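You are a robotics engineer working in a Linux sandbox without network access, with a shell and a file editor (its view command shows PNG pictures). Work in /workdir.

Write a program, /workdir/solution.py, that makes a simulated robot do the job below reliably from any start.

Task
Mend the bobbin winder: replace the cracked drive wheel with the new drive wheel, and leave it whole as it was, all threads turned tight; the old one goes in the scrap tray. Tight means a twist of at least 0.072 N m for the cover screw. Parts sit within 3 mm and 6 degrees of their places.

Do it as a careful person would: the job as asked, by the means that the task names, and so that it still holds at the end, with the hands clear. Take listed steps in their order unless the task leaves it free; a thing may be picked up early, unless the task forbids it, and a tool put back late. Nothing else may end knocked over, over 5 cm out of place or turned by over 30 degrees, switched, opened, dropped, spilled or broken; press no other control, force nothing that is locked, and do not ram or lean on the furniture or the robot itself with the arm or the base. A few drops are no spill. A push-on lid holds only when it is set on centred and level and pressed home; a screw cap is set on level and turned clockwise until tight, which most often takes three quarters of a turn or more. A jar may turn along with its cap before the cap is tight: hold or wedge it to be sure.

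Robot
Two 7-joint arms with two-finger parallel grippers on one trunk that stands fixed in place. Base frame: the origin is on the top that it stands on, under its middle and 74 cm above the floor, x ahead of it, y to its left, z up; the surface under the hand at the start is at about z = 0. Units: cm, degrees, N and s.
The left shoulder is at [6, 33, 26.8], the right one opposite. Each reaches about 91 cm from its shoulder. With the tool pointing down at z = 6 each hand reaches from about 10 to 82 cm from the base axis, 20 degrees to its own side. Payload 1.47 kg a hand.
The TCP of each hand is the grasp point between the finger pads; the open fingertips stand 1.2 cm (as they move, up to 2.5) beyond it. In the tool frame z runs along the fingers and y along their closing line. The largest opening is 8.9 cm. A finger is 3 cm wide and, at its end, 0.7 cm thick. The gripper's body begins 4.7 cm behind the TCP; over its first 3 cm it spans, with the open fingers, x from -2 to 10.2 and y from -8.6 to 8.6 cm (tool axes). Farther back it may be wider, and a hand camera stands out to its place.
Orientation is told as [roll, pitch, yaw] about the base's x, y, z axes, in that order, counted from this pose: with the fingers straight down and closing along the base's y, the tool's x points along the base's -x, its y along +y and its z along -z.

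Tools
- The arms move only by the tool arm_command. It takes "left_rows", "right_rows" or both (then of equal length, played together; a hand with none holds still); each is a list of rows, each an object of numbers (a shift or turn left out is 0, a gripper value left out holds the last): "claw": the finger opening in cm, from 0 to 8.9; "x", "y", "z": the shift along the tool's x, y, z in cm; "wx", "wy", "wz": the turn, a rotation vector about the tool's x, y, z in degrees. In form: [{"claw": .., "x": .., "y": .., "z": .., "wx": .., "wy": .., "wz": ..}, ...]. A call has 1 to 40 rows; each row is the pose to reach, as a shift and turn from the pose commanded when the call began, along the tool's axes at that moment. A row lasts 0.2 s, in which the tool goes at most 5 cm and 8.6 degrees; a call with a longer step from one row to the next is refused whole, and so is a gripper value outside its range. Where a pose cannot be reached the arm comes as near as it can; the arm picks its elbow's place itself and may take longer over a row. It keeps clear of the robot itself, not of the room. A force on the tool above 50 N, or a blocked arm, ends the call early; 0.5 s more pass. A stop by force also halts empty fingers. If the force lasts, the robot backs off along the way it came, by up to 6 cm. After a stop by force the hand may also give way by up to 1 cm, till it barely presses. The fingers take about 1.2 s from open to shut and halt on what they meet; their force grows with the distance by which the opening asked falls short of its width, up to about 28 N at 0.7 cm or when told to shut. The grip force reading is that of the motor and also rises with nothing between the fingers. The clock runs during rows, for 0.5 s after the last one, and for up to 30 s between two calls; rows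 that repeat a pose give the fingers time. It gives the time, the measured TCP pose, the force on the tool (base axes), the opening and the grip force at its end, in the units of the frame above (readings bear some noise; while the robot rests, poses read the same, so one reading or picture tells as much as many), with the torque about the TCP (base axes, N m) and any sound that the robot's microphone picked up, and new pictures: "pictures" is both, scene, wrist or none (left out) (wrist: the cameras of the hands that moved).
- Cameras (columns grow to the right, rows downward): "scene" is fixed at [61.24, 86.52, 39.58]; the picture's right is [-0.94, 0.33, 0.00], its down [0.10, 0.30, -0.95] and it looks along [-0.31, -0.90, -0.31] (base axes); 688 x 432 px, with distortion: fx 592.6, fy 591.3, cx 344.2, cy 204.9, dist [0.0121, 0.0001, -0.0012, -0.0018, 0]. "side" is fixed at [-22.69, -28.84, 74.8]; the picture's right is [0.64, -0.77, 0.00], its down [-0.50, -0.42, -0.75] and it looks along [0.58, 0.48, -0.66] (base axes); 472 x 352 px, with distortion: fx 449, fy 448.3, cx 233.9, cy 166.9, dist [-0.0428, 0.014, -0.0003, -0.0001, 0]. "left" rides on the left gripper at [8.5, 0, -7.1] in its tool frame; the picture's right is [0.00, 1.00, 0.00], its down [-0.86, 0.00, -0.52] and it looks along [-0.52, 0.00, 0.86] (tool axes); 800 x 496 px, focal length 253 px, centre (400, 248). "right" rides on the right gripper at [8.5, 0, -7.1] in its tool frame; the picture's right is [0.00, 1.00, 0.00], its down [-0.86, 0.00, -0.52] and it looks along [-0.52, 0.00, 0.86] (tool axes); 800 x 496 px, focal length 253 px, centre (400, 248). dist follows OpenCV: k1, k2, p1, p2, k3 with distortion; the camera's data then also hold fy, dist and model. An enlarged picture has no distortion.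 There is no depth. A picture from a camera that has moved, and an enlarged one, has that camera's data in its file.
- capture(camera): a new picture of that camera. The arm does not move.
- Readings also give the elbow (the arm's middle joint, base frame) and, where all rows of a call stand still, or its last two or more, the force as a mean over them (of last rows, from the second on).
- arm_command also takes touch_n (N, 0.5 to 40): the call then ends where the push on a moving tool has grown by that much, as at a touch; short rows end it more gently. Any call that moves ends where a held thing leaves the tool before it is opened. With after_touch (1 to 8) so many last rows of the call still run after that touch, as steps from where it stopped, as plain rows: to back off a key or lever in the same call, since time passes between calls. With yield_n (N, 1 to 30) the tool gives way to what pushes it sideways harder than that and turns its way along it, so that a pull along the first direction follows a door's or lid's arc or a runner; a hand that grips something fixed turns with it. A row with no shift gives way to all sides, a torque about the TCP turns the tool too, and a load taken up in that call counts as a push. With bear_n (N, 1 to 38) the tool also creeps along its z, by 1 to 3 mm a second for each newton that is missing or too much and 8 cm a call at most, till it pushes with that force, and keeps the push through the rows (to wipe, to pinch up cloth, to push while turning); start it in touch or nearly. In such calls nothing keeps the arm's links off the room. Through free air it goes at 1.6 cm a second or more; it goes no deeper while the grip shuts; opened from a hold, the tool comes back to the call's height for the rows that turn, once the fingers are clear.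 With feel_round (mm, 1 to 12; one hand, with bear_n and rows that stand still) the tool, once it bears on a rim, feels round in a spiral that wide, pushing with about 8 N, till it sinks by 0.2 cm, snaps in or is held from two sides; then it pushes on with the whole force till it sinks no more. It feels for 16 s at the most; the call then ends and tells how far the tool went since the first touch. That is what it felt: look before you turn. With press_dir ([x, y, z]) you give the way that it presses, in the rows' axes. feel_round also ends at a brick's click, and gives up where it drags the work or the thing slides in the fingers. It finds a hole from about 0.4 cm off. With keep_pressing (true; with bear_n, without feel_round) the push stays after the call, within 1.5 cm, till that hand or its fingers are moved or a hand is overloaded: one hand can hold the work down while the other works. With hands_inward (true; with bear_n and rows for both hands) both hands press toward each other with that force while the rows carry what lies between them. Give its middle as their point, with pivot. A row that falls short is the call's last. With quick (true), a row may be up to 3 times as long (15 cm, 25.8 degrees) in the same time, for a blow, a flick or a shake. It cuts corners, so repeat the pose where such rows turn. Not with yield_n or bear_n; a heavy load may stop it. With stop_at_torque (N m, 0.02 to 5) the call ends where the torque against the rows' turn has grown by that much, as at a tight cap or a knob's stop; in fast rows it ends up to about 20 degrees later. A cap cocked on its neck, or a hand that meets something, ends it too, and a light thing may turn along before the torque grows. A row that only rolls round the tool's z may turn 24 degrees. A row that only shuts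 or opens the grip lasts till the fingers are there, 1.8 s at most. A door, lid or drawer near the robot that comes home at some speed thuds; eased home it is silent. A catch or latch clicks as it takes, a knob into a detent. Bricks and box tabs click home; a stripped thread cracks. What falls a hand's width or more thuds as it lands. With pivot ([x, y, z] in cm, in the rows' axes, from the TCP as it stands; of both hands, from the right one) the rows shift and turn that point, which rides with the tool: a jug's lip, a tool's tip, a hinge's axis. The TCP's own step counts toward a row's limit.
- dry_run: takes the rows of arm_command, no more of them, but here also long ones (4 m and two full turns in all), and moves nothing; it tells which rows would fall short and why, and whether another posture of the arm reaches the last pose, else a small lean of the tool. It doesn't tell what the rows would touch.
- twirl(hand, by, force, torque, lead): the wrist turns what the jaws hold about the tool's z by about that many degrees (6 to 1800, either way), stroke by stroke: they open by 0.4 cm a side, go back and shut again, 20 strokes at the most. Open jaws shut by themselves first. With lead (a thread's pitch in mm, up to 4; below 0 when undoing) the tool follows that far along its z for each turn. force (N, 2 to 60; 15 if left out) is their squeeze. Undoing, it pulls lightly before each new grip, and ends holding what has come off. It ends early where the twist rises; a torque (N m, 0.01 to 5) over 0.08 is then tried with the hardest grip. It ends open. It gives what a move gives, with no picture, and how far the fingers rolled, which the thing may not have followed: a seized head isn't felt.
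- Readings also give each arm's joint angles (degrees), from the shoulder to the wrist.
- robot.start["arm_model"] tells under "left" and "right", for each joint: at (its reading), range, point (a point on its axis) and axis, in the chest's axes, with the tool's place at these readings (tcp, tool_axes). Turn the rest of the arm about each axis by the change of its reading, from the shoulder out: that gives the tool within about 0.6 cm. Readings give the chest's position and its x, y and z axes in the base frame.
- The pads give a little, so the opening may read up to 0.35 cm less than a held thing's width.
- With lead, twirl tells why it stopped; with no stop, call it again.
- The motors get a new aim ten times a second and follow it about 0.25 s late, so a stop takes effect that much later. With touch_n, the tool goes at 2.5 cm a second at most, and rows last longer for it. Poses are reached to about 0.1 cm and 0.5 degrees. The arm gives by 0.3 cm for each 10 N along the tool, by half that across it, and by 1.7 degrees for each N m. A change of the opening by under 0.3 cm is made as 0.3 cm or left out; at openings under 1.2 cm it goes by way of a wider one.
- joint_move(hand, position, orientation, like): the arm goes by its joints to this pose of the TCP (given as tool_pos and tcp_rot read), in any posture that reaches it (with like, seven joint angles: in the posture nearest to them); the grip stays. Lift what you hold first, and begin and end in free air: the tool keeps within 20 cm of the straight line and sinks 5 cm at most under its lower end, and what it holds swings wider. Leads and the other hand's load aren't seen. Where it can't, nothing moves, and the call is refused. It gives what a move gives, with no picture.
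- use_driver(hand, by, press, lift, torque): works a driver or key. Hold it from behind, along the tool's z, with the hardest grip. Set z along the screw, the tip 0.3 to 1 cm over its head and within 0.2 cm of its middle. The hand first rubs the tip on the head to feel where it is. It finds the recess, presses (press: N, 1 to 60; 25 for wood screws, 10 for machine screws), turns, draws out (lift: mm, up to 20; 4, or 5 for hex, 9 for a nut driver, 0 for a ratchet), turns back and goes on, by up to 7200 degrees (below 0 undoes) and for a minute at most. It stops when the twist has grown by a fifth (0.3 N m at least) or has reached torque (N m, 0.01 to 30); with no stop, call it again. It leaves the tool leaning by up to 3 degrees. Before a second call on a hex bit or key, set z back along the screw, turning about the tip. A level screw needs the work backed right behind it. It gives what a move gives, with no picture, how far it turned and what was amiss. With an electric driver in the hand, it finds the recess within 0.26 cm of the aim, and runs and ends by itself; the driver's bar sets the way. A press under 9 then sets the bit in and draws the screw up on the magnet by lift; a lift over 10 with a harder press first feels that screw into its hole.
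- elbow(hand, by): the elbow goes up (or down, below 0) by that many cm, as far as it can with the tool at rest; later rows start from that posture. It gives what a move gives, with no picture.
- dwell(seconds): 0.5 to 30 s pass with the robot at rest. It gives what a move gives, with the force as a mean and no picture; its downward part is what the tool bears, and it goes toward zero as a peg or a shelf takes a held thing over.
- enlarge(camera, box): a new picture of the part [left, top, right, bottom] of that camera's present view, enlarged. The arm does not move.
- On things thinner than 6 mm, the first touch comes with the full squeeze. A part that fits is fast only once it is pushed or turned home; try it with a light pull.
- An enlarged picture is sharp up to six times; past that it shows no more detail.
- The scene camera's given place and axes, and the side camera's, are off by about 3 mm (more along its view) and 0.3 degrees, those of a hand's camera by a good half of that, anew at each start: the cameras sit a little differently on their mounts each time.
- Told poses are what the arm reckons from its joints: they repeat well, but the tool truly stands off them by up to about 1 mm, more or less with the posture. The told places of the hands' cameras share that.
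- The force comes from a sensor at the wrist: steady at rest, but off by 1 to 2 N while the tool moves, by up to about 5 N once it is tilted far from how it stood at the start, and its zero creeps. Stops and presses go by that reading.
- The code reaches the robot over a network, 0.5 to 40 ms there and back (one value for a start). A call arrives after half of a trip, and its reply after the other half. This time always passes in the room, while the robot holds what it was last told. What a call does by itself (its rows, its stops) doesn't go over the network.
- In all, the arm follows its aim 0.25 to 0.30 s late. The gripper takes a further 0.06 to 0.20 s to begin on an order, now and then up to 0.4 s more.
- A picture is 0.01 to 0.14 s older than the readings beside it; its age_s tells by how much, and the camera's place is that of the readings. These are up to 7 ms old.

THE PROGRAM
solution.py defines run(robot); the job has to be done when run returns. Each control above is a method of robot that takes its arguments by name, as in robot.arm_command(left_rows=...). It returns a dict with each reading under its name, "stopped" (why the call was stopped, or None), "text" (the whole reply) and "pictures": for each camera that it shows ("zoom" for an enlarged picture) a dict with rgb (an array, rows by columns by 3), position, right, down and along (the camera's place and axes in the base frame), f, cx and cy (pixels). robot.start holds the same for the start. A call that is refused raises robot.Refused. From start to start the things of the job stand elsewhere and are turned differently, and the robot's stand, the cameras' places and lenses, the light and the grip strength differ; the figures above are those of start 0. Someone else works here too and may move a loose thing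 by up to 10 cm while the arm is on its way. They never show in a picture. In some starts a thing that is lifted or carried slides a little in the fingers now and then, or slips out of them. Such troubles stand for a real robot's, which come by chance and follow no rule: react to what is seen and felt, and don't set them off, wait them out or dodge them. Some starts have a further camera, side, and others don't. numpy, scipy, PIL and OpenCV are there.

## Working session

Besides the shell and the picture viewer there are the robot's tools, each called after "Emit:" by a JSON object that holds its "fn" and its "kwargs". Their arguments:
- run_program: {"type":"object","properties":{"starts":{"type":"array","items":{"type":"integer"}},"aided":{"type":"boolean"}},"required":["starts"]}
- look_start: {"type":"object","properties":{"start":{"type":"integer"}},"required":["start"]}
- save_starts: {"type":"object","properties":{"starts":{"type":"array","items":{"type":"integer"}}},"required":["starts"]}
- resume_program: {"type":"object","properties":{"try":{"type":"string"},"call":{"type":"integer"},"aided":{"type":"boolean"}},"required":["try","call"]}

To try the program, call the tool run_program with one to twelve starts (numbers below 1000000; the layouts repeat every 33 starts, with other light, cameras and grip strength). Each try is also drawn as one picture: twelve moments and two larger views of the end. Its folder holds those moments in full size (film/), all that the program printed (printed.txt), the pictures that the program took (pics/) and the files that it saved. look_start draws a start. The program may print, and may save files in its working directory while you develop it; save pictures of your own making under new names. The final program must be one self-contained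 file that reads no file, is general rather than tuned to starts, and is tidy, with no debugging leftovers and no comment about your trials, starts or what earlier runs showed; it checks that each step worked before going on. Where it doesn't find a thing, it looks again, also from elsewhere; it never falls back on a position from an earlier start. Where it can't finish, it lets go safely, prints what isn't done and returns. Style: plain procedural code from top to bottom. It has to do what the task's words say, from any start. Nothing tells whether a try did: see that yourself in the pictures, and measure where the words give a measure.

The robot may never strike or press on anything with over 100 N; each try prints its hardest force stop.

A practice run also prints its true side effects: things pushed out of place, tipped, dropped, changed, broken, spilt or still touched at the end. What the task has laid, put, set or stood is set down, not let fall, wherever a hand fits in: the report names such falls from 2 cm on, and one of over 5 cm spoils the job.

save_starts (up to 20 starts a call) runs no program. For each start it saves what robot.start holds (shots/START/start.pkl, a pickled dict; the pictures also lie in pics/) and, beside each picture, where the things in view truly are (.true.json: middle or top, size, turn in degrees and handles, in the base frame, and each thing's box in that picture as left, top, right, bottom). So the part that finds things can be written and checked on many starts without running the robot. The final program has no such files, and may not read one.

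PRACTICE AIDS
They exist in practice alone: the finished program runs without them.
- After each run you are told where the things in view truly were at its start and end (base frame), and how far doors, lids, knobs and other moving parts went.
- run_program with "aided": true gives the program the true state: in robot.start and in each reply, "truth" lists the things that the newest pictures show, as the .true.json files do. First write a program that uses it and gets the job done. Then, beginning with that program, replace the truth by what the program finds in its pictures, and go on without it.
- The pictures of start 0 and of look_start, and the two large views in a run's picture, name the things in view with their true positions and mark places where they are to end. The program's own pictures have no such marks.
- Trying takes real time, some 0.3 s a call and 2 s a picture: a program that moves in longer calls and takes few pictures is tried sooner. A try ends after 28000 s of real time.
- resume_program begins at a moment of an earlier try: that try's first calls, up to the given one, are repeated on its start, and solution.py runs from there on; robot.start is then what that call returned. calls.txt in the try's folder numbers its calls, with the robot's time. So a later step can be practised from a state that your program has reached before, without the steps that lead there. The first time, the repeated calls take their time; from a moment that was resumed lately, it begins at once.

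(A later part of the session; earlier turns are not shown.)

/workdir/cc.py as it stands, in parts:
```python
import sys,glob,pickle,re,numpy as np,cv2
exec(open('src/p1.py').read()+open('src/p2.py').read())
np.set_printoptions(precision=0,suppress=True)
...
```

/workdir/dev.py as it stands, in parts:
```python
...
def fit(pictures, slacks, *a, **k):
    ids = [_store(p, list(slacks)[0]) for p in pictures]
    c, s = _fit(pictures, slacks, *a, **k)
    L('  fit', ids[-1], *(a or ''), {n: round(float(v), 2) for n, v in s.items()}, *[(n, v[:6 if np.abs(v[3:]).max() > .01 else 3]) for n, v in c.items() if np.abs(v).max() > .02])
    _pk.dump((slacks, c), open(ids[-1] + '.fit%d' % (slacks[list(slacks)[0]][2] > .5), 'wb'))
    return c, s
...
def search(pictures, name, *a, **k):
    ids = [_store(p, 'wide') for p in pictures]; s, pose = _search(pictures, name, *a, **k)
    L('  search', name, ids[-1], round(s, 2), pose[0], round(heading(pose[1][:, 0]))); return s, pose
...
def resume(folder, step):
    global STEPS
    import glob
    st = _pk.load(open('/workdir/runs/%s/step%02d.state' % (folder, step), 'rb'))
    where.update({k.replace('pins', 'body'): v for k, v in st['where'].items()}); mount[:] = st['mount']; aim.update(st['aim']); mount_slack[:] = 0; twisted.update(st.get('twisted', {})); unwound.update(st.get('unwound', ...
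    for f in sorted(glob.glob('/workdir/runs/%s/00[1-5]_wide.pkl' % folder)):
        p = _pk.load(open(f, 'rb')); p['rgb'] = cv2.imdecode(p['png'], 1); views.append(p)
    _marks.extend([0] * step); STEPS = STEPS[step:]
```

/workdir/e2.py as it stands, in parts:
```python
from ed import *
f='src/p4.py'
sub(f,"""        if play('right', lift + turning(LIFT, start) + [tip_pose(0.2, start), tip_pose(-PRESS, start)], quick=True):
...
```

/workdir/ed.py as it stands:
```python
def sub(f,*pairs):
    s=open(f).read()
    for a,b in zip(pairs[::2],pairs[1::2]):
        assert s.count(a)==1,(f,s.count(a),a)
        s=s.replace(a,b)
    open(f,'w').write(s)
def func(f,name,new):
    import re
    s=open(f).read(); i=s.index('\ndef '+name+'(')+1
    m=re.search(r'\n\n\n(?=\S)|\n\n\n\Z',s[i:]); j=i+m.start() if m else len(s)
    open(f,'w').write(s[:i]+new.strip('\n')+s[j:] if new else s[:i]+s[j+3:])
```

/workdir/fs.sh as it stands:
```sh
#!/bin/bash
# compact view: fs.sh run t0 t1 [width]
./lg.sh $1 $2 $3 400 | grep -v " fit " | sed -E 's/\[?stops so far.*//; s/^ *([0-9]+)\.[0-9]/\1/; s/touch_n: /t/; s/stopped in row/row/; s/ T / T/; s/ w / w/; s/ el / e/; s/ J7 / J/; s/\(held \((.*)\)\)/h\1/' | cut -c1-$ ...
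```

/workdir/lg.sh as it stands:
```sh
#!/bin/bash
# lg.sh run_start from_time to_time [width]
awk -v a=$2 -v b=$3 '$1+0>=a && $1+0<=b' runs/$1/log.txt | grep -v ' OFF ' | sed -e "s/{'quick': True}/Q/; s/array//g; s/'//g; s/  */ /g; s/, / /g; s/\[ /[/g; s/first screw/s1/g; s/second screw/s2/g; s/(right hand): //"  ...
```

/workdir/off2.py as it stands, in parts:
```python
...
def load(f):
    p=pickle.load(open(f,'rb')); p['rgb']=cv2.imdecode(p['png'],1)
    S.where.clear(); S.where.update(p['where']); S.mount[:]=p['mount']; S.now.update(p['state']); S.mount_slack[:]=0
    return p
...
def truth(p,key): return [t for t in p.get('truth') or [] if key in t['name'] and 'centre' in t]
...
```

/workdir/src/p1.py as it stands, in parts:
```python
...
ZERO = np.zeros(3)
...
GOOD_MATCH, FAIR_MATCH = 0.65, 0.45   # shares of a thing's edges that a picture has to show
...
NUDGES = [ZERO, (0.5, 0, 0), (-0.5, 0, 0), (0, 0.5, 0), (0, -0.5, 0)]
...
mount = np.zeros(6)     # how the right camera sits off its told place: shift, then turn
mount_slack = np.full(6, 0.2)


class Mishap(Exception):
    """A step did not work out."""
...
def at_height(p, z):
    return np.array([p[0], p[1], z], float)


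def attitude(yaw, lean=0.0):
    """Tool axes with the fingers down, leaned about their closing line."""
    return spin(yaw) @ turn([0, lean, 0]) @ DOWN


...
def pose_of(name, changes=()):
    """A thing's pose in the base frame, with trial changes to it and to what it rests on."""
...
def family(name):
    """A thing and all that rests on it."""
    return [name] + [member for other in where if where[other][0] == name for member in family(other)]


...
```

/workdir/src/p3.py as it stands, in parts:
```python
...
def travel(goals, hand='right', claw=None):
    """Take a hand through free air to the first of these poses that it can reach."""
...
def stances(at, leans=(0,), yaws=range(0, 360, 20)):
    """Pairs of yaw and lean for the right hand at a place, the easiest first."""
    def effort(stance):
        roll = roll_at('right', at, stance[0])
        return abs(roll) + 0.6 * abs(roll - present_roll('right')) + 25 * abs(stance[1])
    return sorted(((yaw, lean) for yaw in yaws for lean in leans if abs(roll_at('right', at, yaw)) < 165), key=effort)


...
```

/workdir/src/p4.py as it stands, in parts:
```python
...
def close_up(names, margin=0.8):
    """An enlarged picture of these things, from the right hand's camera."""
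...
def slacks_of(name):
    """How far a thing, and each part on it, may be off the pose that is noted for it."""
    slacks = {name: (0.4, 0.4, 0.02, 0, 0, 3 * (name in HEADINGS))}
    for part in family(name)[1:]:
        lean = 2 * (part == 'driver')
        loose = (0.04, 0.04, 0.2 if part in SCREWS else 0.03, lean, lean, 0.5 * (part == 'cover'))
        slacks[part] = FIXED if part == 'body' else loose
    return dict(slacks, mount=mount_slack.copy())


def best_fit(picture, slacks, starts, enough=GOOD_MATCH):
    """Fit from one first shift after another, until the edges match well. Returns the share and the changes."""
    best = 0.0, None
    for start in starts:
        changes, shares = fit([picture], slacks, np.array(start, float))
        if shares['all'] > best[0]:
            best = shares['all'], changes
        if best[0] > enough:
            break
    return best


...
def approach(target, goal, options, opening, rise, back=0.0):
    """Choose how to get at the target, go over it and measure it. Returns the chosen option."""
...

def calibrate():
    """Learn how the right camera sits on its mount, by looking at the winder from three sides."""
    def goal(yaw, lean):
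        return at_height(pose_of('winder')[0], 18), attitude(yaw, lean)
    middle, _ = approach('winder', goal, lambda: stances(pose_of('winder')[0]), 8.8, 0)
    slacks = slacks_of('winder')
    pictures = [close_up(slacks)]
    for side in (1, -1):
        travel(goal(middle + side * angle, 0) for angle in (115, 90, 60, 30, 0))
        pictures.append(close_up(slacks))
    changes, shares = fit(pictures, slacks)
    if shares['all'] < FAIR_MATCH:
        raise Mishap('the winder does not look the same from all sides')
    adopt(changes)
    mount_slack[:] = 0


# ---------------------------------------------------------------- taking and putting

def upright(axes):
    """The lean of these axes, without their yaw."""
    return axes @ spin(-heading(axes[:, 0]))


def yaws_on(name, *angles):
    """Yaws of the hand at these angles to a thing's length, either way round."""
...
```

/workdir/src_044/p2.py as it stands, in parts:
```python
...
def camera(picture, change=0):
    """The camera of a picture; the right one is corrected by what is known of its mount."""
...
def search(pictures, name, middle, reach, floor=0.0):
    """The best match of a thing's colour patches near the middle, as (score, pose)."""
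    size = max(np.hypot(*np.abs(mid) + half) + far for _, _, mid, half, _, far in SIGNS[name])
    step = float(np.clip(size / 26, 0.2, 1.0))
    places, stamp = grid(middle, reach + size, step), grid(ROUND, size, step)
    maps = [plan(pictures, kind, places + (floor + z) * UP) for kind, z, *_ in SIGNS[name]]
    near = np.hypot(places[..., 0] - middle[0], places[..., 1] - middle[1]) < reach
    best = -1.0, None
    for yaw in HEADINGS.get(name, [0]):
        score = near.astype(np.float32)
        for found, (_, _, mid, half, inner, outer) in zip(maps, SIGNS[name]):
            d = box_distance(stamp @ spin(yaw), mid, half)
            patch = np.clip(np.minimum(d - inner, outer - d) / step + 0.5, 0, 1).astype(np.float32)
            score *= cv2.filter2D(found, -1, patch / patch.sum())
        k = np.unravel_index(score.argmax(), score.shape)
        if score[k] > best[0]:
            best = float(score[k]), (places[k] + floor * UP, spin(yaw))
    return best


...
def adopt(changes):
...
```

Emit:
{"fn": "run_program", "kwargs": {"starts": [20,29,30,31], "aided": true}}

```text
start 20: the program ran to its end; ended at 713 s after 586 calls; force stops 0; side effects: none; picture: runs/047_start20/film.png
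truly, at the start (base frame, cm): bobbin winder middle [14.0, 6.9, 5.5], turned -82.0 degrees; new drive wheel middle [18.9, -16.9, 1.1], turned 166.0 degrees; wheel cover middle [13.6, 9.9, 6.9], turned -82.0 degrees; bobbin middle [13.6, 9.9, 10.0], turned -82.0 degrees; cover screw middle [13.0, 14.2, 8.0], turned -82.0 degrees; bobbin collar middle [13.6, 9.9, 9.0], turned -82.0 degrees; scrap top [29.3, 24.6, 0.4], turned -82.0 degrees; leaflet middle [55.3, -1.8, 13.3], turned -74.0 degrees; cross screwdriver middle [38.2, -24.0, 7.8], turned -85.0 degrees; scrap tray middle [29.3, 24.6, 1.1], turned -82.0 degrees
truly, at the end (base frame, cm): bobbin winder middle [14.3, 6.2, 5.5], turned -84.0 degrees; new drive wheel middle [14.0, 9.2, 6.9], turned -153.0 degrees; wheel cover middle [14.0, 9.1, 6.9], turned -85.0 degrees; bobbin middle [14.0, 9.2, 10.0], turned -87.0 degrees; cover screw middle [13.5, 13.6, 8.0], turned 11.0 degrees; cover screw middle [14.4, 4.8, 8.0], turned 12.0 degrees; bobbin collar middle [14.0, 9.2, 9.0], turned 132.0 degrees; cracked drive wheel middle [29.4, 24.7, 1.5], turned -96.0 degrees; scrap top [29.4, 24.6, 0.4], turned -82.0 degrees; scrap tray middle [29.4, 24.6, 1.1], turned -82.0 degrees; cross screwdriver middle [38.1, -24.2, 7.8], turned -80.0 degrees
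Trying again: the fingers did not close on the new wheel.
  t 311.6 step 8
Trying again: the fingers did not close on the new wheel.
  t 321.6 step 8
Trying again: the right hand cannot get there.
  t 592.7 step 13
Trying again: the right hand cannot get there.
  t 596.5 step 13
Trying again: the second screw is not tight yet.
  t 621.4 step 13
The bobbin winder is mended.
t 712.9 cpu 29

start 29: the program ran to its end; ended at 368 s after 625 calls; force stops 0; side effects: none; picture: runs/047_start29/film.png
truly, at the start (base frame, cm): bobbin winder middle [22.9, -14.8, 5.5], turned -17.0 degrees; new drive wheel middle [16.7, -31.3, 1.1], turned -167.0 degrees; wheel cover middle [20.1, -14.0, 6.9], turned -17.0 degrees; bobbin middle [20.1, -14.0, 10.0], turned -17.0 degrees; cover screw middle [15.9, -12.6, 8.0], turned -17.0 degrees; cover screw middle [24.3, -15.3, 8.0], turned -17.0 degrees; bobbin collar middle [20.1, -14.0, 9.0], turned -17.0 degrees; scrap top [12.3, 9.3, 0.4], turned -66.0 degrees; leaflet middle [50.7, -2.8, 13.3], turned -60.0 degrees; cross screwdriver middle [49.9, -27.4, 7.8], turned -46.0 degrees; scrap tray middle [12.3, 9.3, 1.1], turned -66.0 degrees
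truly, at the end (base frame, cm): bobbin winder middle [22.9, -14.9, 5.5], turned -17.0 degrees; new drive wheel middle [13.5, -25.8, 1.1], turned -176.0 degrees; wheel cover middle [30.2, -46.9, 1.5], turned -40.0 degrees; bobbin middle [26.1, 0.1, 0.6], turned 3.0 degrees; cover screw middle [26.8, -43.9, 2.5], turned 68.0 degrees; cover screw middle [33.6, -49.5, 2.5], turned 34.0 degrees; bobbin collar middle [33.1, -32.9, 0.5], turned 18.0 degrees; cracked drive wheel middle [12.2, 9.2, 1.5], turned 55.0 degrees; scrap top [12.3, 9.4, 0.4], turned -66.0 degrees; leaflet middle [50.7, -2.8, 13.3], turned -60.0 degrees; cross screwdriver middle [49.9, -27.4, 7.8], turned -46.0 degrees
Trying again: the fingers did not close on the new wheel.
  t 323.8 step 8
Trying again: the hand cannot get at the new wheel.
  t 331.6 step 8
Trying again: the hand cannot get at the new wheel.
  t 345.7 step 8
Stopped: the hand cannot get at the new wheel. Not done: fit the new wheel; put the cover on; run the first screw in; run the second screw in; tighten the first screw; tighten the second screw; put the screwdriver back; put the collar on; press the collar home; put the bobbin on.
t 368.0 cpu 42

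start 30: the program ran to its end; ended at 686 s after 527 calls; force stops 0; side effects: none; picture: runs/047_start30/film.png
truly, at the start (base frame, cm): bobbin winder middle [18.7, -0.3, 5.5], turned -48.0 degrees; new drive wheel middle [2.3, -14.5, 1.1], turned -156.0 degrees; wheel cover middle [16.7, 1.9, 6.9], turned -48.0 degrees; bobbin middle [16.7, 1.9, 10.0], turned -48.0 degrees; bobbin collar middle [16.7, 1.9, 9.0], turned -48.0 degrees; scrap top [26.2, 25.3, 0.4], turned -79.0 degrees; cross screwdriver middle [31.4, -19.7, 7.8], turned -85.0 degrees; leaflet middle [49.9, 12.7, 13.3], turned -100.0 degrees; scrap tray middle [26.2, 25.3, 1.1], turned -79.0 degrees
truly, at the end (base frame, cm): bobbin winder middle [18.7, -0.4, 5.5], turned -48.0 degrees; new drive wheel middle [16.7, 1.8, 6.9], turned -147.0 degrees; wheel cover middle [16.7, 1.9, 6.9], turned -48.0 degrees; bobbin middle [16.7, 1.8, 10.0], turned -36.0 degrees; cover screw middle [13.8, 5.1, 8.0], turned 18.0 degrees; cover screw middle [19.7, -1.4, 8.0], turned 78.0 degrees; bobbin collar middle [16.7, 1.8, 9.0], turned 58.0 degrees; cracked drive wheel middle [26.3, 25.5, 1.5], turned -78.0 degrees; scrap top [26.2, 25.3, 0.4], turned -79.0 degrees; cross screwdriver middle [31.4, -19.8, 7.8], turned -85.0 degrees; scrap tray middle [26.2, 25.3, 1.1], turned -79.0 degrees; leaflet middle [49.9, 12.7, 13.3], turned -100.0 degrees
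The bobbin winder is mended.
t 686.0 cpu 27

start 31: the program ran to its end; ended at 643 s after 491 calls; force stops 0; side effects: none; picture: runs/047_start31/film.png
truly, at the start (base frame, cm): bobbin winder middle [23.6, -19.5, 5.5], turned -99.0 degrees; new drive wheel middle [28.4, -38.7, 1.1], turned 54.0 degrees; wheel cover middle [24.1, -16.5, 6.9], turned -99.0 degrees; bobbin middle [24.1, -16.5, 10.0], turned -99.0 degrees; cover screw middle [24.7, -12.2, 8.0], turned -99.0 degrees; cover screw middle [23.4, -20.9, 8.0], turned -99.0 degrees; bobbin collar middle [24.1, -16.5, 9.0], turned -99.0 degrees; scrap top [14.7, 6.2, 0.4], turned -65.0 degrees; cross screwdriver middle [48.3, -32.7, 7.8], turned -51.0 degrees; leaflet middle [49.4, -5.0, 13.3], turned -60.0 degrees; scrap tray middle [14.7, 6.2, 1.1], turned -65.0 degrees
truly, at the end (base frame, cm): bobbin winder middle [23.6, -19.5, 5.5], turned -99.0 degrees; new drive wheel middle [24.1, -16.5, 6.9], turned 130.0 degrees; wheel cover middle [24.1, -16.6, 6.9], turned -99.0 degrees; bobbin middle [24.0, -16.5, 10.0], turned -101.0 degrees; cover screw middle [24.7, -12.2, 8.0], turned -38.0 degrees; cover screw middle [23.3, -20.9, 8.0], turned -46.0 degrees; bobbin collar middle [24.0, -16.5, 9.0], turned 12.0 degrees; cracked drive wheel middle [14.7, 6.2, 1.5], turned -75.0 degrees; scrap top [14.7, 6.3, 0.4], turned -65.0 degrees; leaflet middle [49.4, -5.0, 13.3], turned -60.0 degrees; cross screwdriver middle [48.2, -32.5, 7.8], turned -51.0 degrees; scrap tray middle [14.7, 6.3, 1.1], turned -65.0 degrees
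The bobbin winder is mended.
t 643.2 cpu 22
```

```bash
cd /workdir && ./fs.sh 047_start29 310 332 150 | grep -v -e truth -e unreach | head -22; ./fs.sh 047_start29 310 346 150 | grep unreach | awk '{print $1}' | uniq -c;  ./fs.sh 047_start29 330 332 150 | grep unreach | awk 'NR%7==0' | cut -c20-130 | head -16; echo; ./fs.sh 047_start20 303 323 130 | grep -v -e truth -e unreach | head -22
```

```text
319 #261 r 19 Q [17.04 -31.63 11.97] [0.1 -22.2 179.8] F [0.7 0.1 -0.4] T0.01 w3.4 e49 J8 
319 #262 measured new wheel True [16.77 -31.27 0. ] 0.0 [3.3 3.3] [(ive wheel [16.7 -31.3 1.1] -167.0 0) (eel cover [30.2 -46.9 1.5] -40.0 0) (ive whe
320 #264 r 1 Q [17.06 -31.23 8.11] [0.2 -22.2 179.8] F [0.6 0.0 0.1] T0.0 w3.4 e51 J8 
321 #266 r 1 [17.0 -31.25 5.59] [0.2 -22.2 179.8] F [0.7 -0.2 -0.4] T-0.01 w3.4 e53 J8 
322 #267 r 4 {t5} [17.05 -31.25 4.02] [0.2 -22.1 179.8] F [0.6 -0.3 -0.2] T-0.02 w3.4 e54 J7 
323 #268 r 1 [17.05 -31.26 4.01] [-0.2 -21.7 180.0] F [0.6 0.1 -0.1] T0.0 w0.0 e54 J7 
323 #268 MISHAP <run_path>.Mishap: the fingers did not close on the new wheel
325 #271 r 1 [17.05 -31.26 4.01] [-0.2 -21.7 180.0] F [0.6 -0.2 -0.2] T-0.01 w3.0 e54 J7 
327 #272 r 2 {t10} [17.15 -31.23 9.06] [-0.3 -21.6 180.0] F [1.0 0.2 -0.1] T0.0 w3.0 e50 J8 
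328 #273 elbow [-11.98 -36.7 50.3]
331 #326 r 2 Q [17.01 -31.16 11.92] [0.1 -21.7 -159.8] F [0.6 -0.2 0.0] T-0.03 w3.4 e49 J-3 
331 #327 measured new wheel False [16.77 -31.27 0. ] 0.0 [3.3 3.3] [(ive wheel [13.5 -25.8 1.1] -176.0 0) (eel cover [30.2 -46.9 1.5] -40.0 0) (ive wh
331 #328 search new wheel 024_wide 0.47 [13.97 -25.87 0. ] 0
331 #329 measured new wheel True [13.57 -25.74 0. ] 0.0 [3.3 3.3] [(ive wheel [13.5 -25.8 1.1] -176.0 0) (eel cover [30.2 -46.9 1.5] -40.0 0) (ive whe
331 #424 MISHAP <run_path>.Mishap: the hand cannot get at the new wheel
     49 328
     95 331
     95 345
e [(r 14)] [13.57 -25.74 3.6 ] -200 (row 11: the arm would meet the robots body; short by 2.4 cm and 0.0 degree
e [(r 20)] [13.57 -25.74 3.6 ] 0 (row 17: the arm would meet the robots body; short by 2.5 cm and 0.0 degrees; 
e [(r 14)] [13.72 -25.68 3.86] -160 (row 10: the arm would meet the robots body; short by 2.1 cm and 0.0 degree
e [(r 14)] [13.72 -25.79 3.86] -200 (row 11: the arm would meet the robots body; short by 2.9 cm and 0.0 degree
e [(r 16)] [13.49 -25.59 3.86] -240 (row 13: the arm would meet the robots body; short by 3.1 cm and 0.0 degree
e [(r 20)] [13.4 -25.74 3.86] 0 (row 17: the arm would meet the robots body; short by 2.3 cm and 0.0 degrees; n
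e [(r 19)] [13.49 -25.88 3.86] 60 (row 16: the arm would meet the robots body; short by 4.6 cm and 0.0 degrees;
e [(r 14)] [13.84 -25.83 3.98] -200 (row 13: the arm would meet the robots body; short by 1.3 cm and 0.0 degree
e [(r 18)] [13.79 -25.92 3.98] -40 (row 15: the arm would meet the robots body; short by 2.7 cm and 0.0 degrees
e [(r 19)] [13.28 -25.74 3.98] 0 (row 15: the arm would meet the robots body; short by 0.7 cm and 0.0 degrees; 
e [(r 19)] [13.71 -25.49 3.98] 60 (row 16: the arm would meet the robots body; short by 2.2 cm and 0.0 degrees;
e [(r 20)] [12.84 -25.74 4.02] 0 (row 16: the arm would meet the robots body; short by 2.0 cm and 0.0 degrees; 
e [(r 17)] [13.75 -26.79 3.98] -260 (row 14: the arm would meet the robots body; short by 4.7 cm and 0.0 degree

303 #208 r 11 {t3} [29.41 24.45 3.98] [-0.1 0.1 -119.8] F [0.4 -0.3 0.9] T0.03 w1.67 e44 J23 h[29.47 24.43 0.43] row 11 TOUCH 
304 #209 r 1 [29.41 24.45 3.98] [-0.1 0.1 -119.8] F [0.3 -0.1 0.0] T0.02 w3.41 e44 J23 
305 #210 r 2 [29.4 24.37 8.98] [0.0 0.1 -119.8] F [0.3 -0.1 0.2] T0.01 w3.41 e46 J21 
305 #211 STEP new wheel seat ()
307 #214 r 9 Q [18.76 -17.19 11.61] [0.2 0.4 -140.1] F [0.6 0.1 0.2] T0.02 w3.41 e47 J-5 
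307 #215 measured new wheel True [18.77 -17.18 0.02] -0.0 [3.3 3.3] [(ive wheel [18.9 -16.9 1.1] 166.0 0) (eel cover [48.9 -34.4 1
308 #217 r 1 Q [18.69 -17.22 7.75] [0.3 -0.2 -140.1] F [0.3 -0.5 -0.1] T0.02 w3.41 e50 J-5 
309 #219 r 1 [18.69 -17.24 5.28] [-0.2 -0.3 -140.1] F [0.3 -0.4 -0.1] T0.03 w3.41 e53 J-4 
310 #220 r 4 {t5} [18.71 -17.16 4.67] [-0.1 -0.2 -140.1] F [0.5 -0.1 0.4] T0.03 w3.41 e53 J-4 
311 #221 r 1 [18.71 -17.16 4.66] [-0.1 -0.2 -140.1] F [0.5 -0.3 0.4] T0.02 w0.0 e53 J-4 
311 #221 MISHAP <run_path>.Mishap: the fingers did not close on the new wheel
313 #224 r 1 [18.71 -17.16 4.66] [-0.1 -0.2 -140.1] F [0.5 -0.1 0.2] T0.02 w3.01 e53 J-4 
315 #225 r 2 {t10} [18.67 -17.22 9.7] [-0.2 -0.1 -140.1] F [0.5 0.1 0.1] T0.02 w3.01 e49 J-3 
316 #226 elbow [-9.0 -44.8 49.62]
317 #230 r 2 Q [18.81 -17.16 11.64] [0.2 0.1 -120.0] F [0.7 -0.7 0.4] T0.02 w3.41 e48 J-15 
317 #231 measured new wheel True [18.86 -17.21 0.03] 0.0 [3.3 3.3] [(ive wheel [18.9 -16.9 1.1] 166.0 0) (eel cover [48.9 -34.4 1.
318 #233 r 1 Q [18.88 -17.25 7.74] [0.2 0.0 -119.9] F [0.2 -0.1 0.0] T0.02 w3.41 e51 J-15 
319 #235 r 1 [18.81 -17.23 5.2] [0.1 -0.1 -120.0] F [0.2 -0.1 0.4] T0.03 w3.41 e53 J-20 
320 #236 r 4 {t5} [18.85 -17.19 4.55] [0.2 0.1 -120.0] F [0.7 0.0 0.3] T0.03 w3.41 e53 J-23 
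321 #237 r 1 [18.84 -17.19 4.54] [0.2 0.1 -120.0] F [0.3 0.1 0.2] T0.02 w0.0 e53 J-23 
321 #237 MISHAP <run_path>.Mishap: the fingers did not close on the new wheel
322 #240 r 1 [18.84 -17.2 4.53] [0.2 0.1 -120.0] F [0.9 -0.2 0.4] T0.02 w3.01 e53 J-23 
```

```bash
cd /workdir && ./fs.sh 047_start20 588 632 135 | grep -v -e truth | head -44 | awk 'NR<22 || NR%3==0'; ./fs.sh 047_start29 53 64 100 | grep " l "
```

```text
589 #425 r 12 {t6} [14.3 4.65 24.35] [0.2 -0.1 -86.3] F [0.8 -0.1 -0.5] T0.02 w2.57 e56 J-24 h[14.39 4.66 12.14] 
589 #425 STEP driver tighten (s2,)
591 #428 r 6 Q [13.31 13.43 24.44] [0.4 0.0 -99.8] F [1.1 0.4 -0.3] T0.03 w2.57 e56 J1 h[13.45 13.43 12.23] 
591 #429 measured winder True [14.04 8.85 0. ] -83.9 [8.74 8.65] [(in winder [14.2 6.3 5.5] -84.0 0) (ive wheel [13.8 9.3 6.9] -152.0 0
592 #430 elbow [6.6 -28.1 56.2]
592 #432 unreachable [(r 9)] [13.49 13.13 22.05] -60 (row 7: the arm would meet the other arm; short by 3.5 cm and 4.0 degrees; no clea
592 #432 MISHAP <run_path>.Mishap: the right hand cannot get there
593 #435 r 1 {t10} [13.32 13.4 25.02] [0.4 0.0 -99.8] F [0.8 0.0 0.0] T0.02 w2.57 e56 J1 h[13.48 13.29 12.82] 
594 #436 elbow [6.51 -28.18 56.21]
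594 #438 unreachable [(r 2)] [13.46 13.17 20.85] -80 (row 1: the arm would meet the other arm; short by 0.3 cm and 7.0 degrees; no clea
595 #441 r 2 Q [13.48 13.23 24.39] [0.0 0.8 -120.0] F [1.0 0.1 -0.5] T0.03 w2.57 e56 J20 h[13.6  13.26 12.19] 
595 #442 measured winder True [13.93 8.9 -0.01] -83.9 [8.74 8.62] [(in winder [14.2 6.3 5.5] -84.0 0) (ive wheel [13.8 9.3 6.9] -152.0 
596 #443 elbow [6.29 -28.42 56.2]
596 #445 unreachable [(r 8)] [13.33 13.24 22.03] -80 (row 6: the arm would meet the other arm; short by 1.2 cm and 1.0 degrees; no clea
596 #445 MISHAP <run_path>.Mishap: the right hand cannot get there
597 #448 r 1 {t10} [13.48 13.24 24.98] [0.0 0.7 -119.8] F [0.9 0.0 -0.4] T0.03 w2.57 e56 J20 h[13.6  13.26 12.77] 
598 #449 elbow [6.21 -28.51 56.21]
598 #451 unreachable [(r 7)] [13.33 13.24 20.83] -80 (row 6: the arm would meet the other arm; short by 1.1 cm and 1.0 degrees; no clea
598 #453 unreachable [(r 8)] [13.36 13.21 20.83] -60 (row 7: the arm would meet the other arm; short by 3.5 cm and 4.0 degrees; no clea
599 #456 r 2 Q [13.32 13.36 24.35] [0.1 0.3 -139.8] F [0.9 -0.2 -0.1] T0.03 w2.57 e56 J41 h[13.39 13.27 12.14] 
599 #457 measured winder True [13.75 8.99 -0.01] -84.0 [8.78 8.7] [(in winder [14.2 6.3 5.5] -84.0 0) (ive wheel [13.8 9.3 6.9] -152.0 
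605 #462 r 10 {t4} [13.15 13.4 20.98] [0.0 0.8 -99.9] F [1.0 -0.3 0.8] T0.03 w2.57 e56 J2 h[13.21 13.45 8.8 ] row 9 TOUCH 
607 #465 r 1 Q [13.15 13.59 20.98] [-0.3 1.1 -129.5] F [0.0 -0.9 11.9] T0.04 w2.57 e56 J32 h[13.21 13.69 8.8 ] 
609 #468 r 1 Q [13.16 13.74 20.98] [-0.3 0.8 -159.9] F [-0.2 -0.1 11.7] T0.02 w2.57 e56 J62 h[13.2  13.77 8.8 ] 
611 #471 r 1 Q [13.2 13.76 20.97] [-0.3 0.6 169.7] F [0.3 0.1 11.7] T0.04 w2.57 e56 J93 h[13.21 13.77 8.79] 
614 #474 r 1 Q [13.26 13.72 20.97] [-0.3 0.6 139.5] F [0.7 -0.4 11.5] T0.02 w2.57 e56 J123 h[13.28 13.73 8.79] 
616 #477 r 1 Q [13.33 13.73 20.98] [0.0 0.6 109.6] F [0.3 -0.8 11.3] T0.03 w2.57 e56 J153 h[13.29 13.7  8.8 ] 
621 #480 r 12 {t6} [13.33 13.49 24.25] [0.3 0.7 99.5] F [0.7 0.1 -0.3] T0.03 w2.57 e56 J162 h[13.23 13.44 12.07] 
54 #57 l 9 {t4} [16.58 -10.34 11.18] [0.1 -44.8 -45.5] F [-1.3 -2.0 -2.3] T0.21 w0.0 e55 J-45 row 9 
56 #58 l 6 [16.58 -10.36 11.14] [0.2 -44.8 -45.6] F [-3.6 5.9 11.5] T0.24 w0.0 e55 J-45 
57 #59 l 6 [16.56 -10.41 11.09] [0.3 -45.0 -45.5] F [-6.2 15.9 30.4] T0.29 w0.0 e55 J-45 
```

```bash
cd /workdir && grep -E "#(220|236) " runs/047_start20/log.txt | cut -c1-300; ./fs.sh 047_start20 326 334 110 | grep " r "; ./lg.sh 047_start20 10 32 230 | grep -v search | head -14; grep -h "mount" runs/04[467]*/log.txt | grep -v "^ *[0-9]\.\|^ *1[0-5]\." | sed -E "s/.*'all': ([0-9.]*).*'mount', array\((.*)\)\)/\1 \2/" | head -50 | paste - -
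```

```text
 310.3 #220     r 4 {'touch_n': 5} [18.71, -17.16, 4.67] [-0.1, -0.2, -140.1] F [0.5, -0.1, 0.4] T 0.03 w 3.41 el 53 J7 -4   
 310.3 #220         OFF [-0.06  0.02  1.05] [ 0.1 -0.2  0.1]
 320.2 #236     r 4 {'touch_n': 5} [18.85, -17.19, 4.55] [0.2, 0.1, -120.0] F [0.7, 0.0, 0.3] T 0.03 w 3.41 el 53 J7 -23   
 320.2 #236         OFF [-0.01  0.02  0.92] [-0.2  0.1  0. ]
327 #247 r 2 Q [18.86 -17.23 11.61] [-0.5 -0.1 -99.9] F [0.6 -0.2 0.4] T0.02 w3.41 e49 J-34 
328 #250 r 1 Q [18.86 -17.13 7.77] [0.0 -0.4 -100.0] F [0.4 -0.5 0.5] T0.03 w3.41 e52 J-34 
329 #252 r 1 [18.9 -17.04 5.24] [0.0 -0.3 -100.0] F [0.8 -0.3 0.4] T0.03 w3.41 e53 J-37 
330 #253 r 4 {t5} [18.88 -17.02 4.02] [0.0 0.0 -100.0] F [0.8 -0.6 0.6] T0.02 w3.41 e54 J-44 
331 #254 r 1 [18.88 -17.02 4.02] [-0.1 0.0 -100.0] F [0.5 -0.5 0.4] T0.02 w1.8 e54 J-44 
333 #255 r 5 {t12} [18.88 -17.05 6.2] [0.0 0.0 -100.0] F [0.7 -0.3 -0.3] T0.02 w1.8 e52 J-44 h[18.87 -17.12 2.
 14.7 #11 l 3 Q [43.97 55.03 42.02] [0.2 12.1 -149.9] F [-0.3 0.1 -0.3] T -0.01 w 0.0 el 56 J7 4 
 14.7 #11 STEP None calibrate ()
 17.7 #14 r 12 Q [13.55 9.5 17.95] [0.4 0.0 -99.8] F [-0.2 -0.1 0.1] T 0.0 w 8.87 el 56 J7 -4 
 17.7 #15 fit 005_winder [0. 0. 0.] {winder: 0.86 body: 0.9 old wheel: 0.0 cover: 0.98 collar: 0.87 bobbin: 0.99 s1: 0.76 s2: 0.81 all: 0.89} (winder ([0.1  0.07 -0.  -0.  0.  -2.44])) (cover ([0.01 0.  -0.01 -0.  0.  0.02])) (s1 
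 17.7 #15 measured winder True [13.66 9.52 -0. ] -82.4 [8.83 8.83] [(in winder [14.0 6.9 5.5] -82.0 0) (ive wheel [18.9 -16.9 1.1] 166.0 0) (eel cover [13.6 9.9 6.9] -82.0 0) (bobbin [13.6 9.9 10.0] -82.0 0) (ver screw [13.0 14.2 
 20.7 #18 r 10 Q [13.77 9.52 17.98] [-0.2 0.2 15.2] F [0.1 0.1 0.4] T 0.0 w 8.87 el 56 J7 -119 
 24.5 #21 r 16 Q [13.72 9.53 17.96] [-0.2 0.2 144.7] F [-0.1 0.1 -0.2] T 0.01 w 8.87 el 56 J7 109 
 24.5 #22 fit 008_winder {winder: 0.4 body: 0.52 old wheel: 0.0 cover: 0.47 collar: 0.61 bobbin: 0.52 s1: 0.54 s2: 0.57 all: 0.52} (winder ([0.04 0.04 -0. ])) (s2 ([-0.01 -0.  0.09])) (mount ([0.01 -0.03 -0.02 0.05 -0.02 -0.01]))
 24.5 #22 STEP bobbin park ()
 28.1 #25 r 10 Q [13.76 9.58 18.57] [0.0 -0.2 -99.9] F [0.1 0.0 0.1] T -0.01 w 4.65 el 56 J7 -5 
 28.1 #26 fit 009_winder [0. 0. 0.] {winder: 0.74 body: 0.91 old wheel: 0.0 cover: 0.96 collar: 0.84 bobbin: 1.0 s1: 0.82 s2: 0.83 all: 0.89} (winder ([-0.  0.  0.  -0.  0.  0.02]))
 28.1 #26 measured winder True [13.7 9.57 -0. ] -82.4 [8.84 8.91] [(in winder [14.0 6.9 5.5] -82.0 0) (ive wheel [18.9 -16.9 1.1] 166.0 0) (eel cover [13.6 9.9 6.9] -82.0 0) (bobbin [13.6 9.9 10.0] -82.0 0) (ver screw [13.0 14.2 8
 29.2 #28 r 1 Q [13.69 9.59 16.18] [-0.1 -0.3 -100.0] F [0.0 -0.3 -0.1] T 0.01 w 4.65 el 56 J7 -3 
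 30.0 #30 r 1 [13.69 9.54 13.76] [-0.1 -0.3 -100.0] F [0.2 0.0 0.2] T 0.01 w 4.65 el 56 J7 0 
0.52 [-0.04,  0.07,  0.06,  0.03,  0.01,  0.01]	0.89 [-0.06, -0.16, -0.08,  0.04,  0.06, -0.01]
0.91 [-0.02,  0.12, -0.16,  0.05,  0.01,  0.02]	0.73 [-0.03, -0.04, -0.04,  0.06,  0.01,  0.01]
0.47 [-0.01, -0.13,  0.29,  0.06, -0.05, -0.03]	0.92 [-0.01, -0.07,  0.34,  0.01,  0.08,  0.05]
0.92 [-0.05, -0.02,  0.01,  0.06,  0.07, -0.22]	0.92 [-0.12,  0.02, -0.01,  0.02, -0.  ,  0.02]
0.91 [-0.15, -0.07, -0.06, -0.07, -0.05,  0.15]	0.9 [-0.19, -0.15, -0.07, -0.1 , -0.01,  0.11]
0.9 [-0.02,  0.13, -0.17,  0.05,  0.04,  0.02]	0.53 [-0.02, -0.04, -0.01,  0.01, -0.  ,  0.01]
0.47 [-0.01, -0.14,  0.31,  0.07, -0.09, -0.05]	0.91 [-0.01, -0.09,  0.36,  0.  ,  0.05,  0.04]
0.92 [-0.05,  0.  , -0.01,  0.08,  0.07, -0.19]	0.92 [-0.02, -0.1 ,  0.11,  0.  ,  0.09,  0.06]
0.8 [-0.06,  0.02, -0.02, -0.02, -0.  ,  0.08]	0.8 [-0.13, -0.04, -0.03, -0.1 , -0.19, -0.08]
0.38 [ 0.01,  0.05, -0.09, -0.09, -0.04, -0.02]	0.32 [-0.05, -0.04,  0.12,  0.06, -0.01,  0.  ]
0.3 [ 0.1 , -0.07, -0.11,  0.05, -0.01, -0.02]	0.88 [ 0.08,  0.04, -0.02, -0.06, -0.14, -0.1 ]
0.55 [ 0.02, -0.1 , -0.04,  0.01, -0.07, -0.03]	0.35 [-0.  ,  0.09, -0.15, -0.02, -0.07, -0.04]
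0.33 [-0.01,  0.1 , -0.13, -0.09, -0.06, -0.03]	0.91 [ 0.04, -0.05, -0.22, -0.08, -0.12, -0.08]
0.9 [-0.04, -0.13, -0.12,  0.03,  0.01,  0.07]	0.16 [ 0.01, -0.01,  0.04,  0.  ,  0.03,  0.02]
0.28 [-0.05,  0.09,  0.02, -0.06, -0.  ,  0.  ]	0.28 [ 0.11, -0.17,  0.14,  0.06, -0.03, -0.04]
0.38 [ 0.06, -0.01,  0.2 , -0.01,  0.01, -0.01]	0.19 [-0.03, -0.13,  0.08, -0.  , -0.03, -0.02]
0.39 [ 0.01, -0.1 ,  0.15,  0.  ,  0.01, -0.  ]	0.34 [-0.05, -0.09,  0.15,  0.02, -0.01, -0.01]
0.94 [ 0.08, -0.16,  0.21, -0.14,  0.02, -0.01]	0.92 [ 0.04,  0.17,  0.11,  0.02,  0.07, -0.1 ]
0.89 [ 0.01, -0.08,  0.16, -0.01, -0.07, -0.04]	0.89 [ 0.05,  0.04,  0.07, -0.06,  0.04,  0.07]
0.89 [-0.02,  0.12, -0.16,  0.06,  0.05,  0.02]	0.52 [ 0.01, -0.03, -0.02,  0.05, -0.02, -0.01]
0.91 [ 0.08,  0.16,  0.11,  0.02, -0.09,  0.04]	0.88 [ 0.02, -0.08,  0.16, -0.02, -0.08, -0.05]
0.9 [ 0.04,  0.05,  0.06, -0.05,  0.08,  0.06]	0.92 [-0.02, -0.11, -0.1 , -0.  , -0.1 , -0.04]
```

```bash
cd /workdir && cat > offs.py <<'E'
import re,glob,sys,numpy as np
for f in sorted(sum((glob.glob('runs/%s*/log.txt'%a) for a in sys.argv[1:]),[])):
    Ls=open(f).read().split('\n')
    for i,l in enumerate(Ls):
        m=re.search(r'OFF \[(.*?)\] \[(.*?)\]',l)
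        if m:
            v=np.array(m[1].split(),float); w=np.array(m[2].split(),float)
            if (np.linalg.norm(v)>.35 or np.linalg.norm(w)>4) and 'bear_n' not in Ls[i-1]:
                p=re.search(r'\[([-\d., ]+)\]',Ls[i-1]); p=np.array(eval(p[1]))
                print(f[5:-8],' '.join(Ls[i-1].split()[:6])[:40],p.round(1),'r%.0f'%np.hypot(p[0]-6,p[1]+33),re.search(r'el \d+ J7 \S+',Ls[i-1])[0],v.round(1),w.round(0))
E
python3 offs.py 044 046 047 | head -30; grep -h " elbow" runs/04[467]*/log.txt | wc -l
```

```text
044_start16 62.4 #67 l 1 [22.76, -11.58, [ 22.8 -11.6  12.5] r27 el 56 J7 58 [-0.  -0.  -1.1] [-0.  0. -0.]
044_start18 63.6 #69 l 1 [27.07, -16.14, [ 27.1 -16.1  12.2] r27 el 54 J7 16 [ 0.  -0.  -1.4] [ 0.  1. -0.]
044_start20 66.3 #75 l 1 [15.63, 14.05, [15.6 14.  12.8] r48 el 52 J7 39 [-0.1 -0.1 -0.8] [-0.  1.  0.]
044_start21 67.5 #70 l 1 [27.82, -15.48, [ 27.8 -15.5  12.1] r28 el 54 J7 59 [-0.1  0.  -1.5] [-0.  1. -0.]
044_start22 66.5 #69 l 1 [18.77, -9.76, [18.8 -9.8 12.8] r27 el 56 J7 53 [ 0.   0.  -0.9] [ 0.  0. -0.]
044_start22 734.2 #544 r 2 [18.5, -15.05, [ 18.5 -15.   16.6] r22 el 49 J7 -5 [-0.2 -0.2 -1.4] [-0.  0.  0.]
044_start23 64.2 #68 l 1 [25.77, -16.35, [ 25.8 -16.4  12.1] r26 el 54 J7 -58 [ 0.   0.1 -1.5] [0. 1. 0.]
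044_start23 650.8 #518 r 2 [29.08, -19.74, [ 29.1 -19.7  16.5] r27 el 52 J7 -1 [-0.1 -0.2 -1.5] [0. 0. 1.]
044_start27 66.3 #68 l 1 [26.61, -1.3, [26.6 -1.3 12.5] r38 el 56 J7 -58 [-0.   0.1 -1.2] [0. 1. 0.]
046_start20 70.7 #67 l 1 [15.58, 14.16, [15.6 14.2 12.8] r48 el 53 J7 41 [-0.1  0.  -0.8] [-0.  1. -0.]
046_start21 69.6 #70 l 1 [27.9, -15.42, [ 27.9 -15.4  12.1] r28 el 55 J7 60 [ 0.  -0.  -1.5] [ 0.  1. -0.]
046_start24 70.2 #68 l 1 [14.81, 1.96, [14.8  2.  12.6] r36 el 53 J7 58 [-0.1 -0.  -1. ] [-0.  0. -0.]
046_start25 63.0 #66 l 1 [23.74, -15.56, [ 23.7 -15.6  12.1] r25 el 55 J7 -57 [ 0.   0.1 -1.5] [0. 1. 0.]
046_start26 69.3 #66 l 1 [25.59, -10.05, [ 25.6 -10.   12.3] r30 el 56 J7 -54 [ 0.  -0.  -1.4] [0. 1. 0.]
046_start26 79.5 #71 l 11 {'quick': True} [43.4 32.9 41.9] r76 el 55 J7 -2 [ 0.4 -0.1 -0.1] [-0. -0.  0.]
046_start28 69.5 #69 l 1 [22.67, -8.92, [22.7 -8.9 12.4] r29 el 56 J7 53 [-0.   0.  -1.2] [ 0.  0. -0.]
046_start30 67.6 #69 l 1 [12.02, 3.93, [12.   3.9 12.7] r37 el 53 J7 -65 [-0.   0.1 -0.9] [ 0. -0.  0.]
047_start20 310.3 #220 r 4 {'touch_n': 5} [ 18.7 -17.2   4.7] r20 el 53 J7 -4 [-0.1  0.   1. ] [ 0. -0.  0.]
047_start20 320.2 #236 r 4 {'touch_n': 5} [ 18.8 -17.2   4.6] r20 el 53 J7 -23 [-0.   0.   0.9] [-0.  0.  0.]
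047_start20 330.4 #253 r 4 {'touch_n': 5} [ 18.9 -17.    4. ] r21 el 54 J7 -44 [0.  0.1 0.4] [-0.  0.  0.]
047_start30 664.3 #500 r 2 [16.61, 1.75, [16.6  1.8 16.3] r36 el 56 J7 -12 [-0.1 -0.1 -1.6] [-0.  0. -0.]
137
```

```bash
cd /workdir
python3 - <<'E'
from ed import *
func('src/p4.py','calibrate','''
def calibrate():
    """Learn how the right camera sits on its mount, by looking at the winder from three sides."""
    def goal(yaw, lean):
        return at_height(pose_of('winder')[0], 18), attitude(yaw, lean)
    middle, _ = approach('winder', goal, lambda: stances(pose_of('winder')[0]), 8.8, 0)
    pictures = [close_up(family('winder'))]
    for side in (1, -1):
        travel(goal(middle + side * angle, 0) for angle in (115, 90, 60, 30, 0))
        pictures.append(close_up(family('winder')))
    fit_mount(pictures)


def fit_mount(pictures):
    """Shift the camera so that these pictures agree on the winder's place, then refine by all their edges."""
    slacks = slacks_of('winder')
    seen = np.array([best_fit(picture, slacks, NUDGES, 0.85)[1]['winder'][:3] for picture in pictures])
    axes = np.array([camera(picture)['axes'] for picture in pictures])
    shift = np.linalg.lstsq(np.vstack(axes - axes.mean(0)), np.hstack(seen.mean(0) - seen), rcond=0.2)[0]
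    adopt({'mount': np.r_[shift, ZERO], 'winder': np.r_[(seen + axes @ shift).mean(0) * (1, 1, 0), ZERO]})
    changes, shares = fit(pictures, dict(slacks, mount=np.full(6, 0.2)))
    if shares['all'] < GOOD_MATCH:
        raise Mishap('the winder does not look the same from all sides')
    adopt(changes)
''')
sub('src/p4.py',"    return dict(slacks, mount=mount_slack.copy())\n","    return slacks\n",
"    best = 0.0, None\n    for start in starts:","    best = -1.0, None\n    for start in starts:")
sub('src/p1.py',"mount_slack = np.full(6, 0.2)\n","")
sub('dev.py',"mount_slack[:] = 0; ","")
sub('off2.py',"; S.mount_slack[:]=0","")
E
cat > tcal.py <<'E'
from off2 import *
for d in sorted(glob.glob('runs/04[467]_*')):
    fs=sorted(glob.glob(d+'/0*_winder.pkl'))[1:4]
    if len(fs)<3: continue
    ps=[load(f) for f in fs]
    f0=S.fit; out=[]
    def f(*a,**k):
        r=f0(*a,**k); out.append(round(r[1]['all'],2)); return r
    S.fit=f
    try: S.fit_mount(ps)
    except S.Mishap as m: print(m)
    S.fit=f0
    t=truth(ps[0],'cover')
    print(d[5:],out,S.mount,S.pose_of('winder')[0],t[0]['centre'][:2] if t else '')
E
python3 tcal.py | sed 's/np.float64//g'
```

```text
044_start16 [(0.89), (0.36), (0.36), (0.91), (0.38), (0.25), (0.43), (0.31), (0.87), (0.91)] [-0.09 -0.09  0.51 -0.09 -0.01 -0.05] [ 20.09 -15.92   0.  ] [20.1, -15.9]
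044_start18 [(0.88), (0.47), (0.93), (0.89), (0.91)] [ 0.01 -0.09 -0.21 -0.01  0.03 -0.06] [ 28.11 -21.    -0.  ] [28.1, -21.0]
044_start20 [(0.9), (0.9), (0.42), (0.32), (0.5), (0.85), (0.4), (0.88)] [-0.1  -0.13 -0.33  0.15  0.02  0.02] [13.65  9.85 -0.  ] [13.6, 9.9]
044_start21 [(0.9), (0.94), (0.95), (0.92)] [-0.05 -0.09  0.35  0.07  0.14 -0.17] [ 27.11 -20.37   0.  ] [27.1, -20.4]
044_start22 [(0.9), (0.9), (0.95), (0.91)] [-0.01 -0.16  0.29 -0.04 -0.04 -0.03] [ 18.71 -14.73   0.  ] [18.7, -14.7]
044_start23 [(0.92), (0.89), (0.91), (0.91)] [-0.07 -0.23  0.09 -0.27  0.02  0.14] [ 29.58 -19.59   0.  ] [29.6, -19.6]
044_start27 [(0.93), (0.92), (0.93), (0.91)] [-0.15 -0.24  0.01 -0.24  0.13  0.07] [31.49 -2.84  0.  ] [31.4, -2.9]
046_start20 [(0.9), (0.33), (0.39), (0.25), (0.88), (0.41), (0.32), (0.48), (0.85), (0.86)] [-0.11 -0.13 -0.34  0.13  0.02 -0.06] [13.63  9.85 -0.  ] [13.6, 9.9]
046_start21 [(0.91), (0.91), (0.93), (0.92)] [-0.06 -0.09  0.36  0.08  0.13 -0.15] [ 27.11 -20.37   0.  ] [27.1, -20.4]
046_start24 [(0.93), (0.93), (0.9), (0.8)] [-0.08 -0.08  0.09 -0.02  0.1   0.13] [12.94 -2.6   0.  ] [13.0, -2.5]
046_start25 [(0.89), (0.91), (0.92), (0.81)] [-0.03 -0.17  0.17 -0.15 -0.06 -0.06] [ 26.33 -19.58   0.  ] [26.3, -19.7]
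046_start26 [(0.88), (0.42), (0.88), (0.52), (0.45), (0.26), (0.9), (0.88)] [-0.1  -0.23 -0.17 -0.06 -0.15 -0.18] [ 29.86 -12.48  -0.  ] [29.8, -12.5]
046_start28 [(0.9), (0.89), (0.92), (0.9)] [-0.01 -0.18 -0.33 -0.06 -0.11 -0.02] [ 22.55 -13.94  -0.  ] [22.6, -13.9]
046_start29 [(0.94), (0.92), (0.9), (0.92)] [ 0.14  0.    0.32 -0.16  0.01 -0.02] [ 20.07 -13.91   0.  ] [20.1, -14.0]
046_start30 [(0.9), (0.91), (0.87), (0.89)] [ 0.07 -0.04  0.23 -0.07 -0.04  0.03] [16.71  1.93  0.  ] [16.7, 1.9]
047_start20 [(0.89), (0.34), (0.4), (0.3), (0.87), (0.41), (0.33), (0.5), (0.84), (0.4), (0.86)] [-0.12 -0.13 -0.31  0.13 -0.   -0.02] [13.62  9.87 -0.  ] [13.6, 9.9]
047_start29 [(0.94), (0.93), (0.91), (0.93)] [ 0.15 -0.03  0.33 -0.15 -0.   -0.02] [ 20.09 -13.9    0.  ] [20.1, -14.0]
047_start30 [(0.91), (0.93), (0.84), (0.84), (0.23), (0.44), (0.4), (0.9)] [ 0.05 -0.03  0.22 -0.06 -0.01  0.02] [16.72  1.91  0.  ] [16.7, 1.9]
047_start31 [(0.89), (0.95), (0.9), (0.92)] [-0.07 -0.29  0.03 -0.14 -0.04 -0.  ] [ 24.1 -16.5   0. ] [24.1, -16.5]
```

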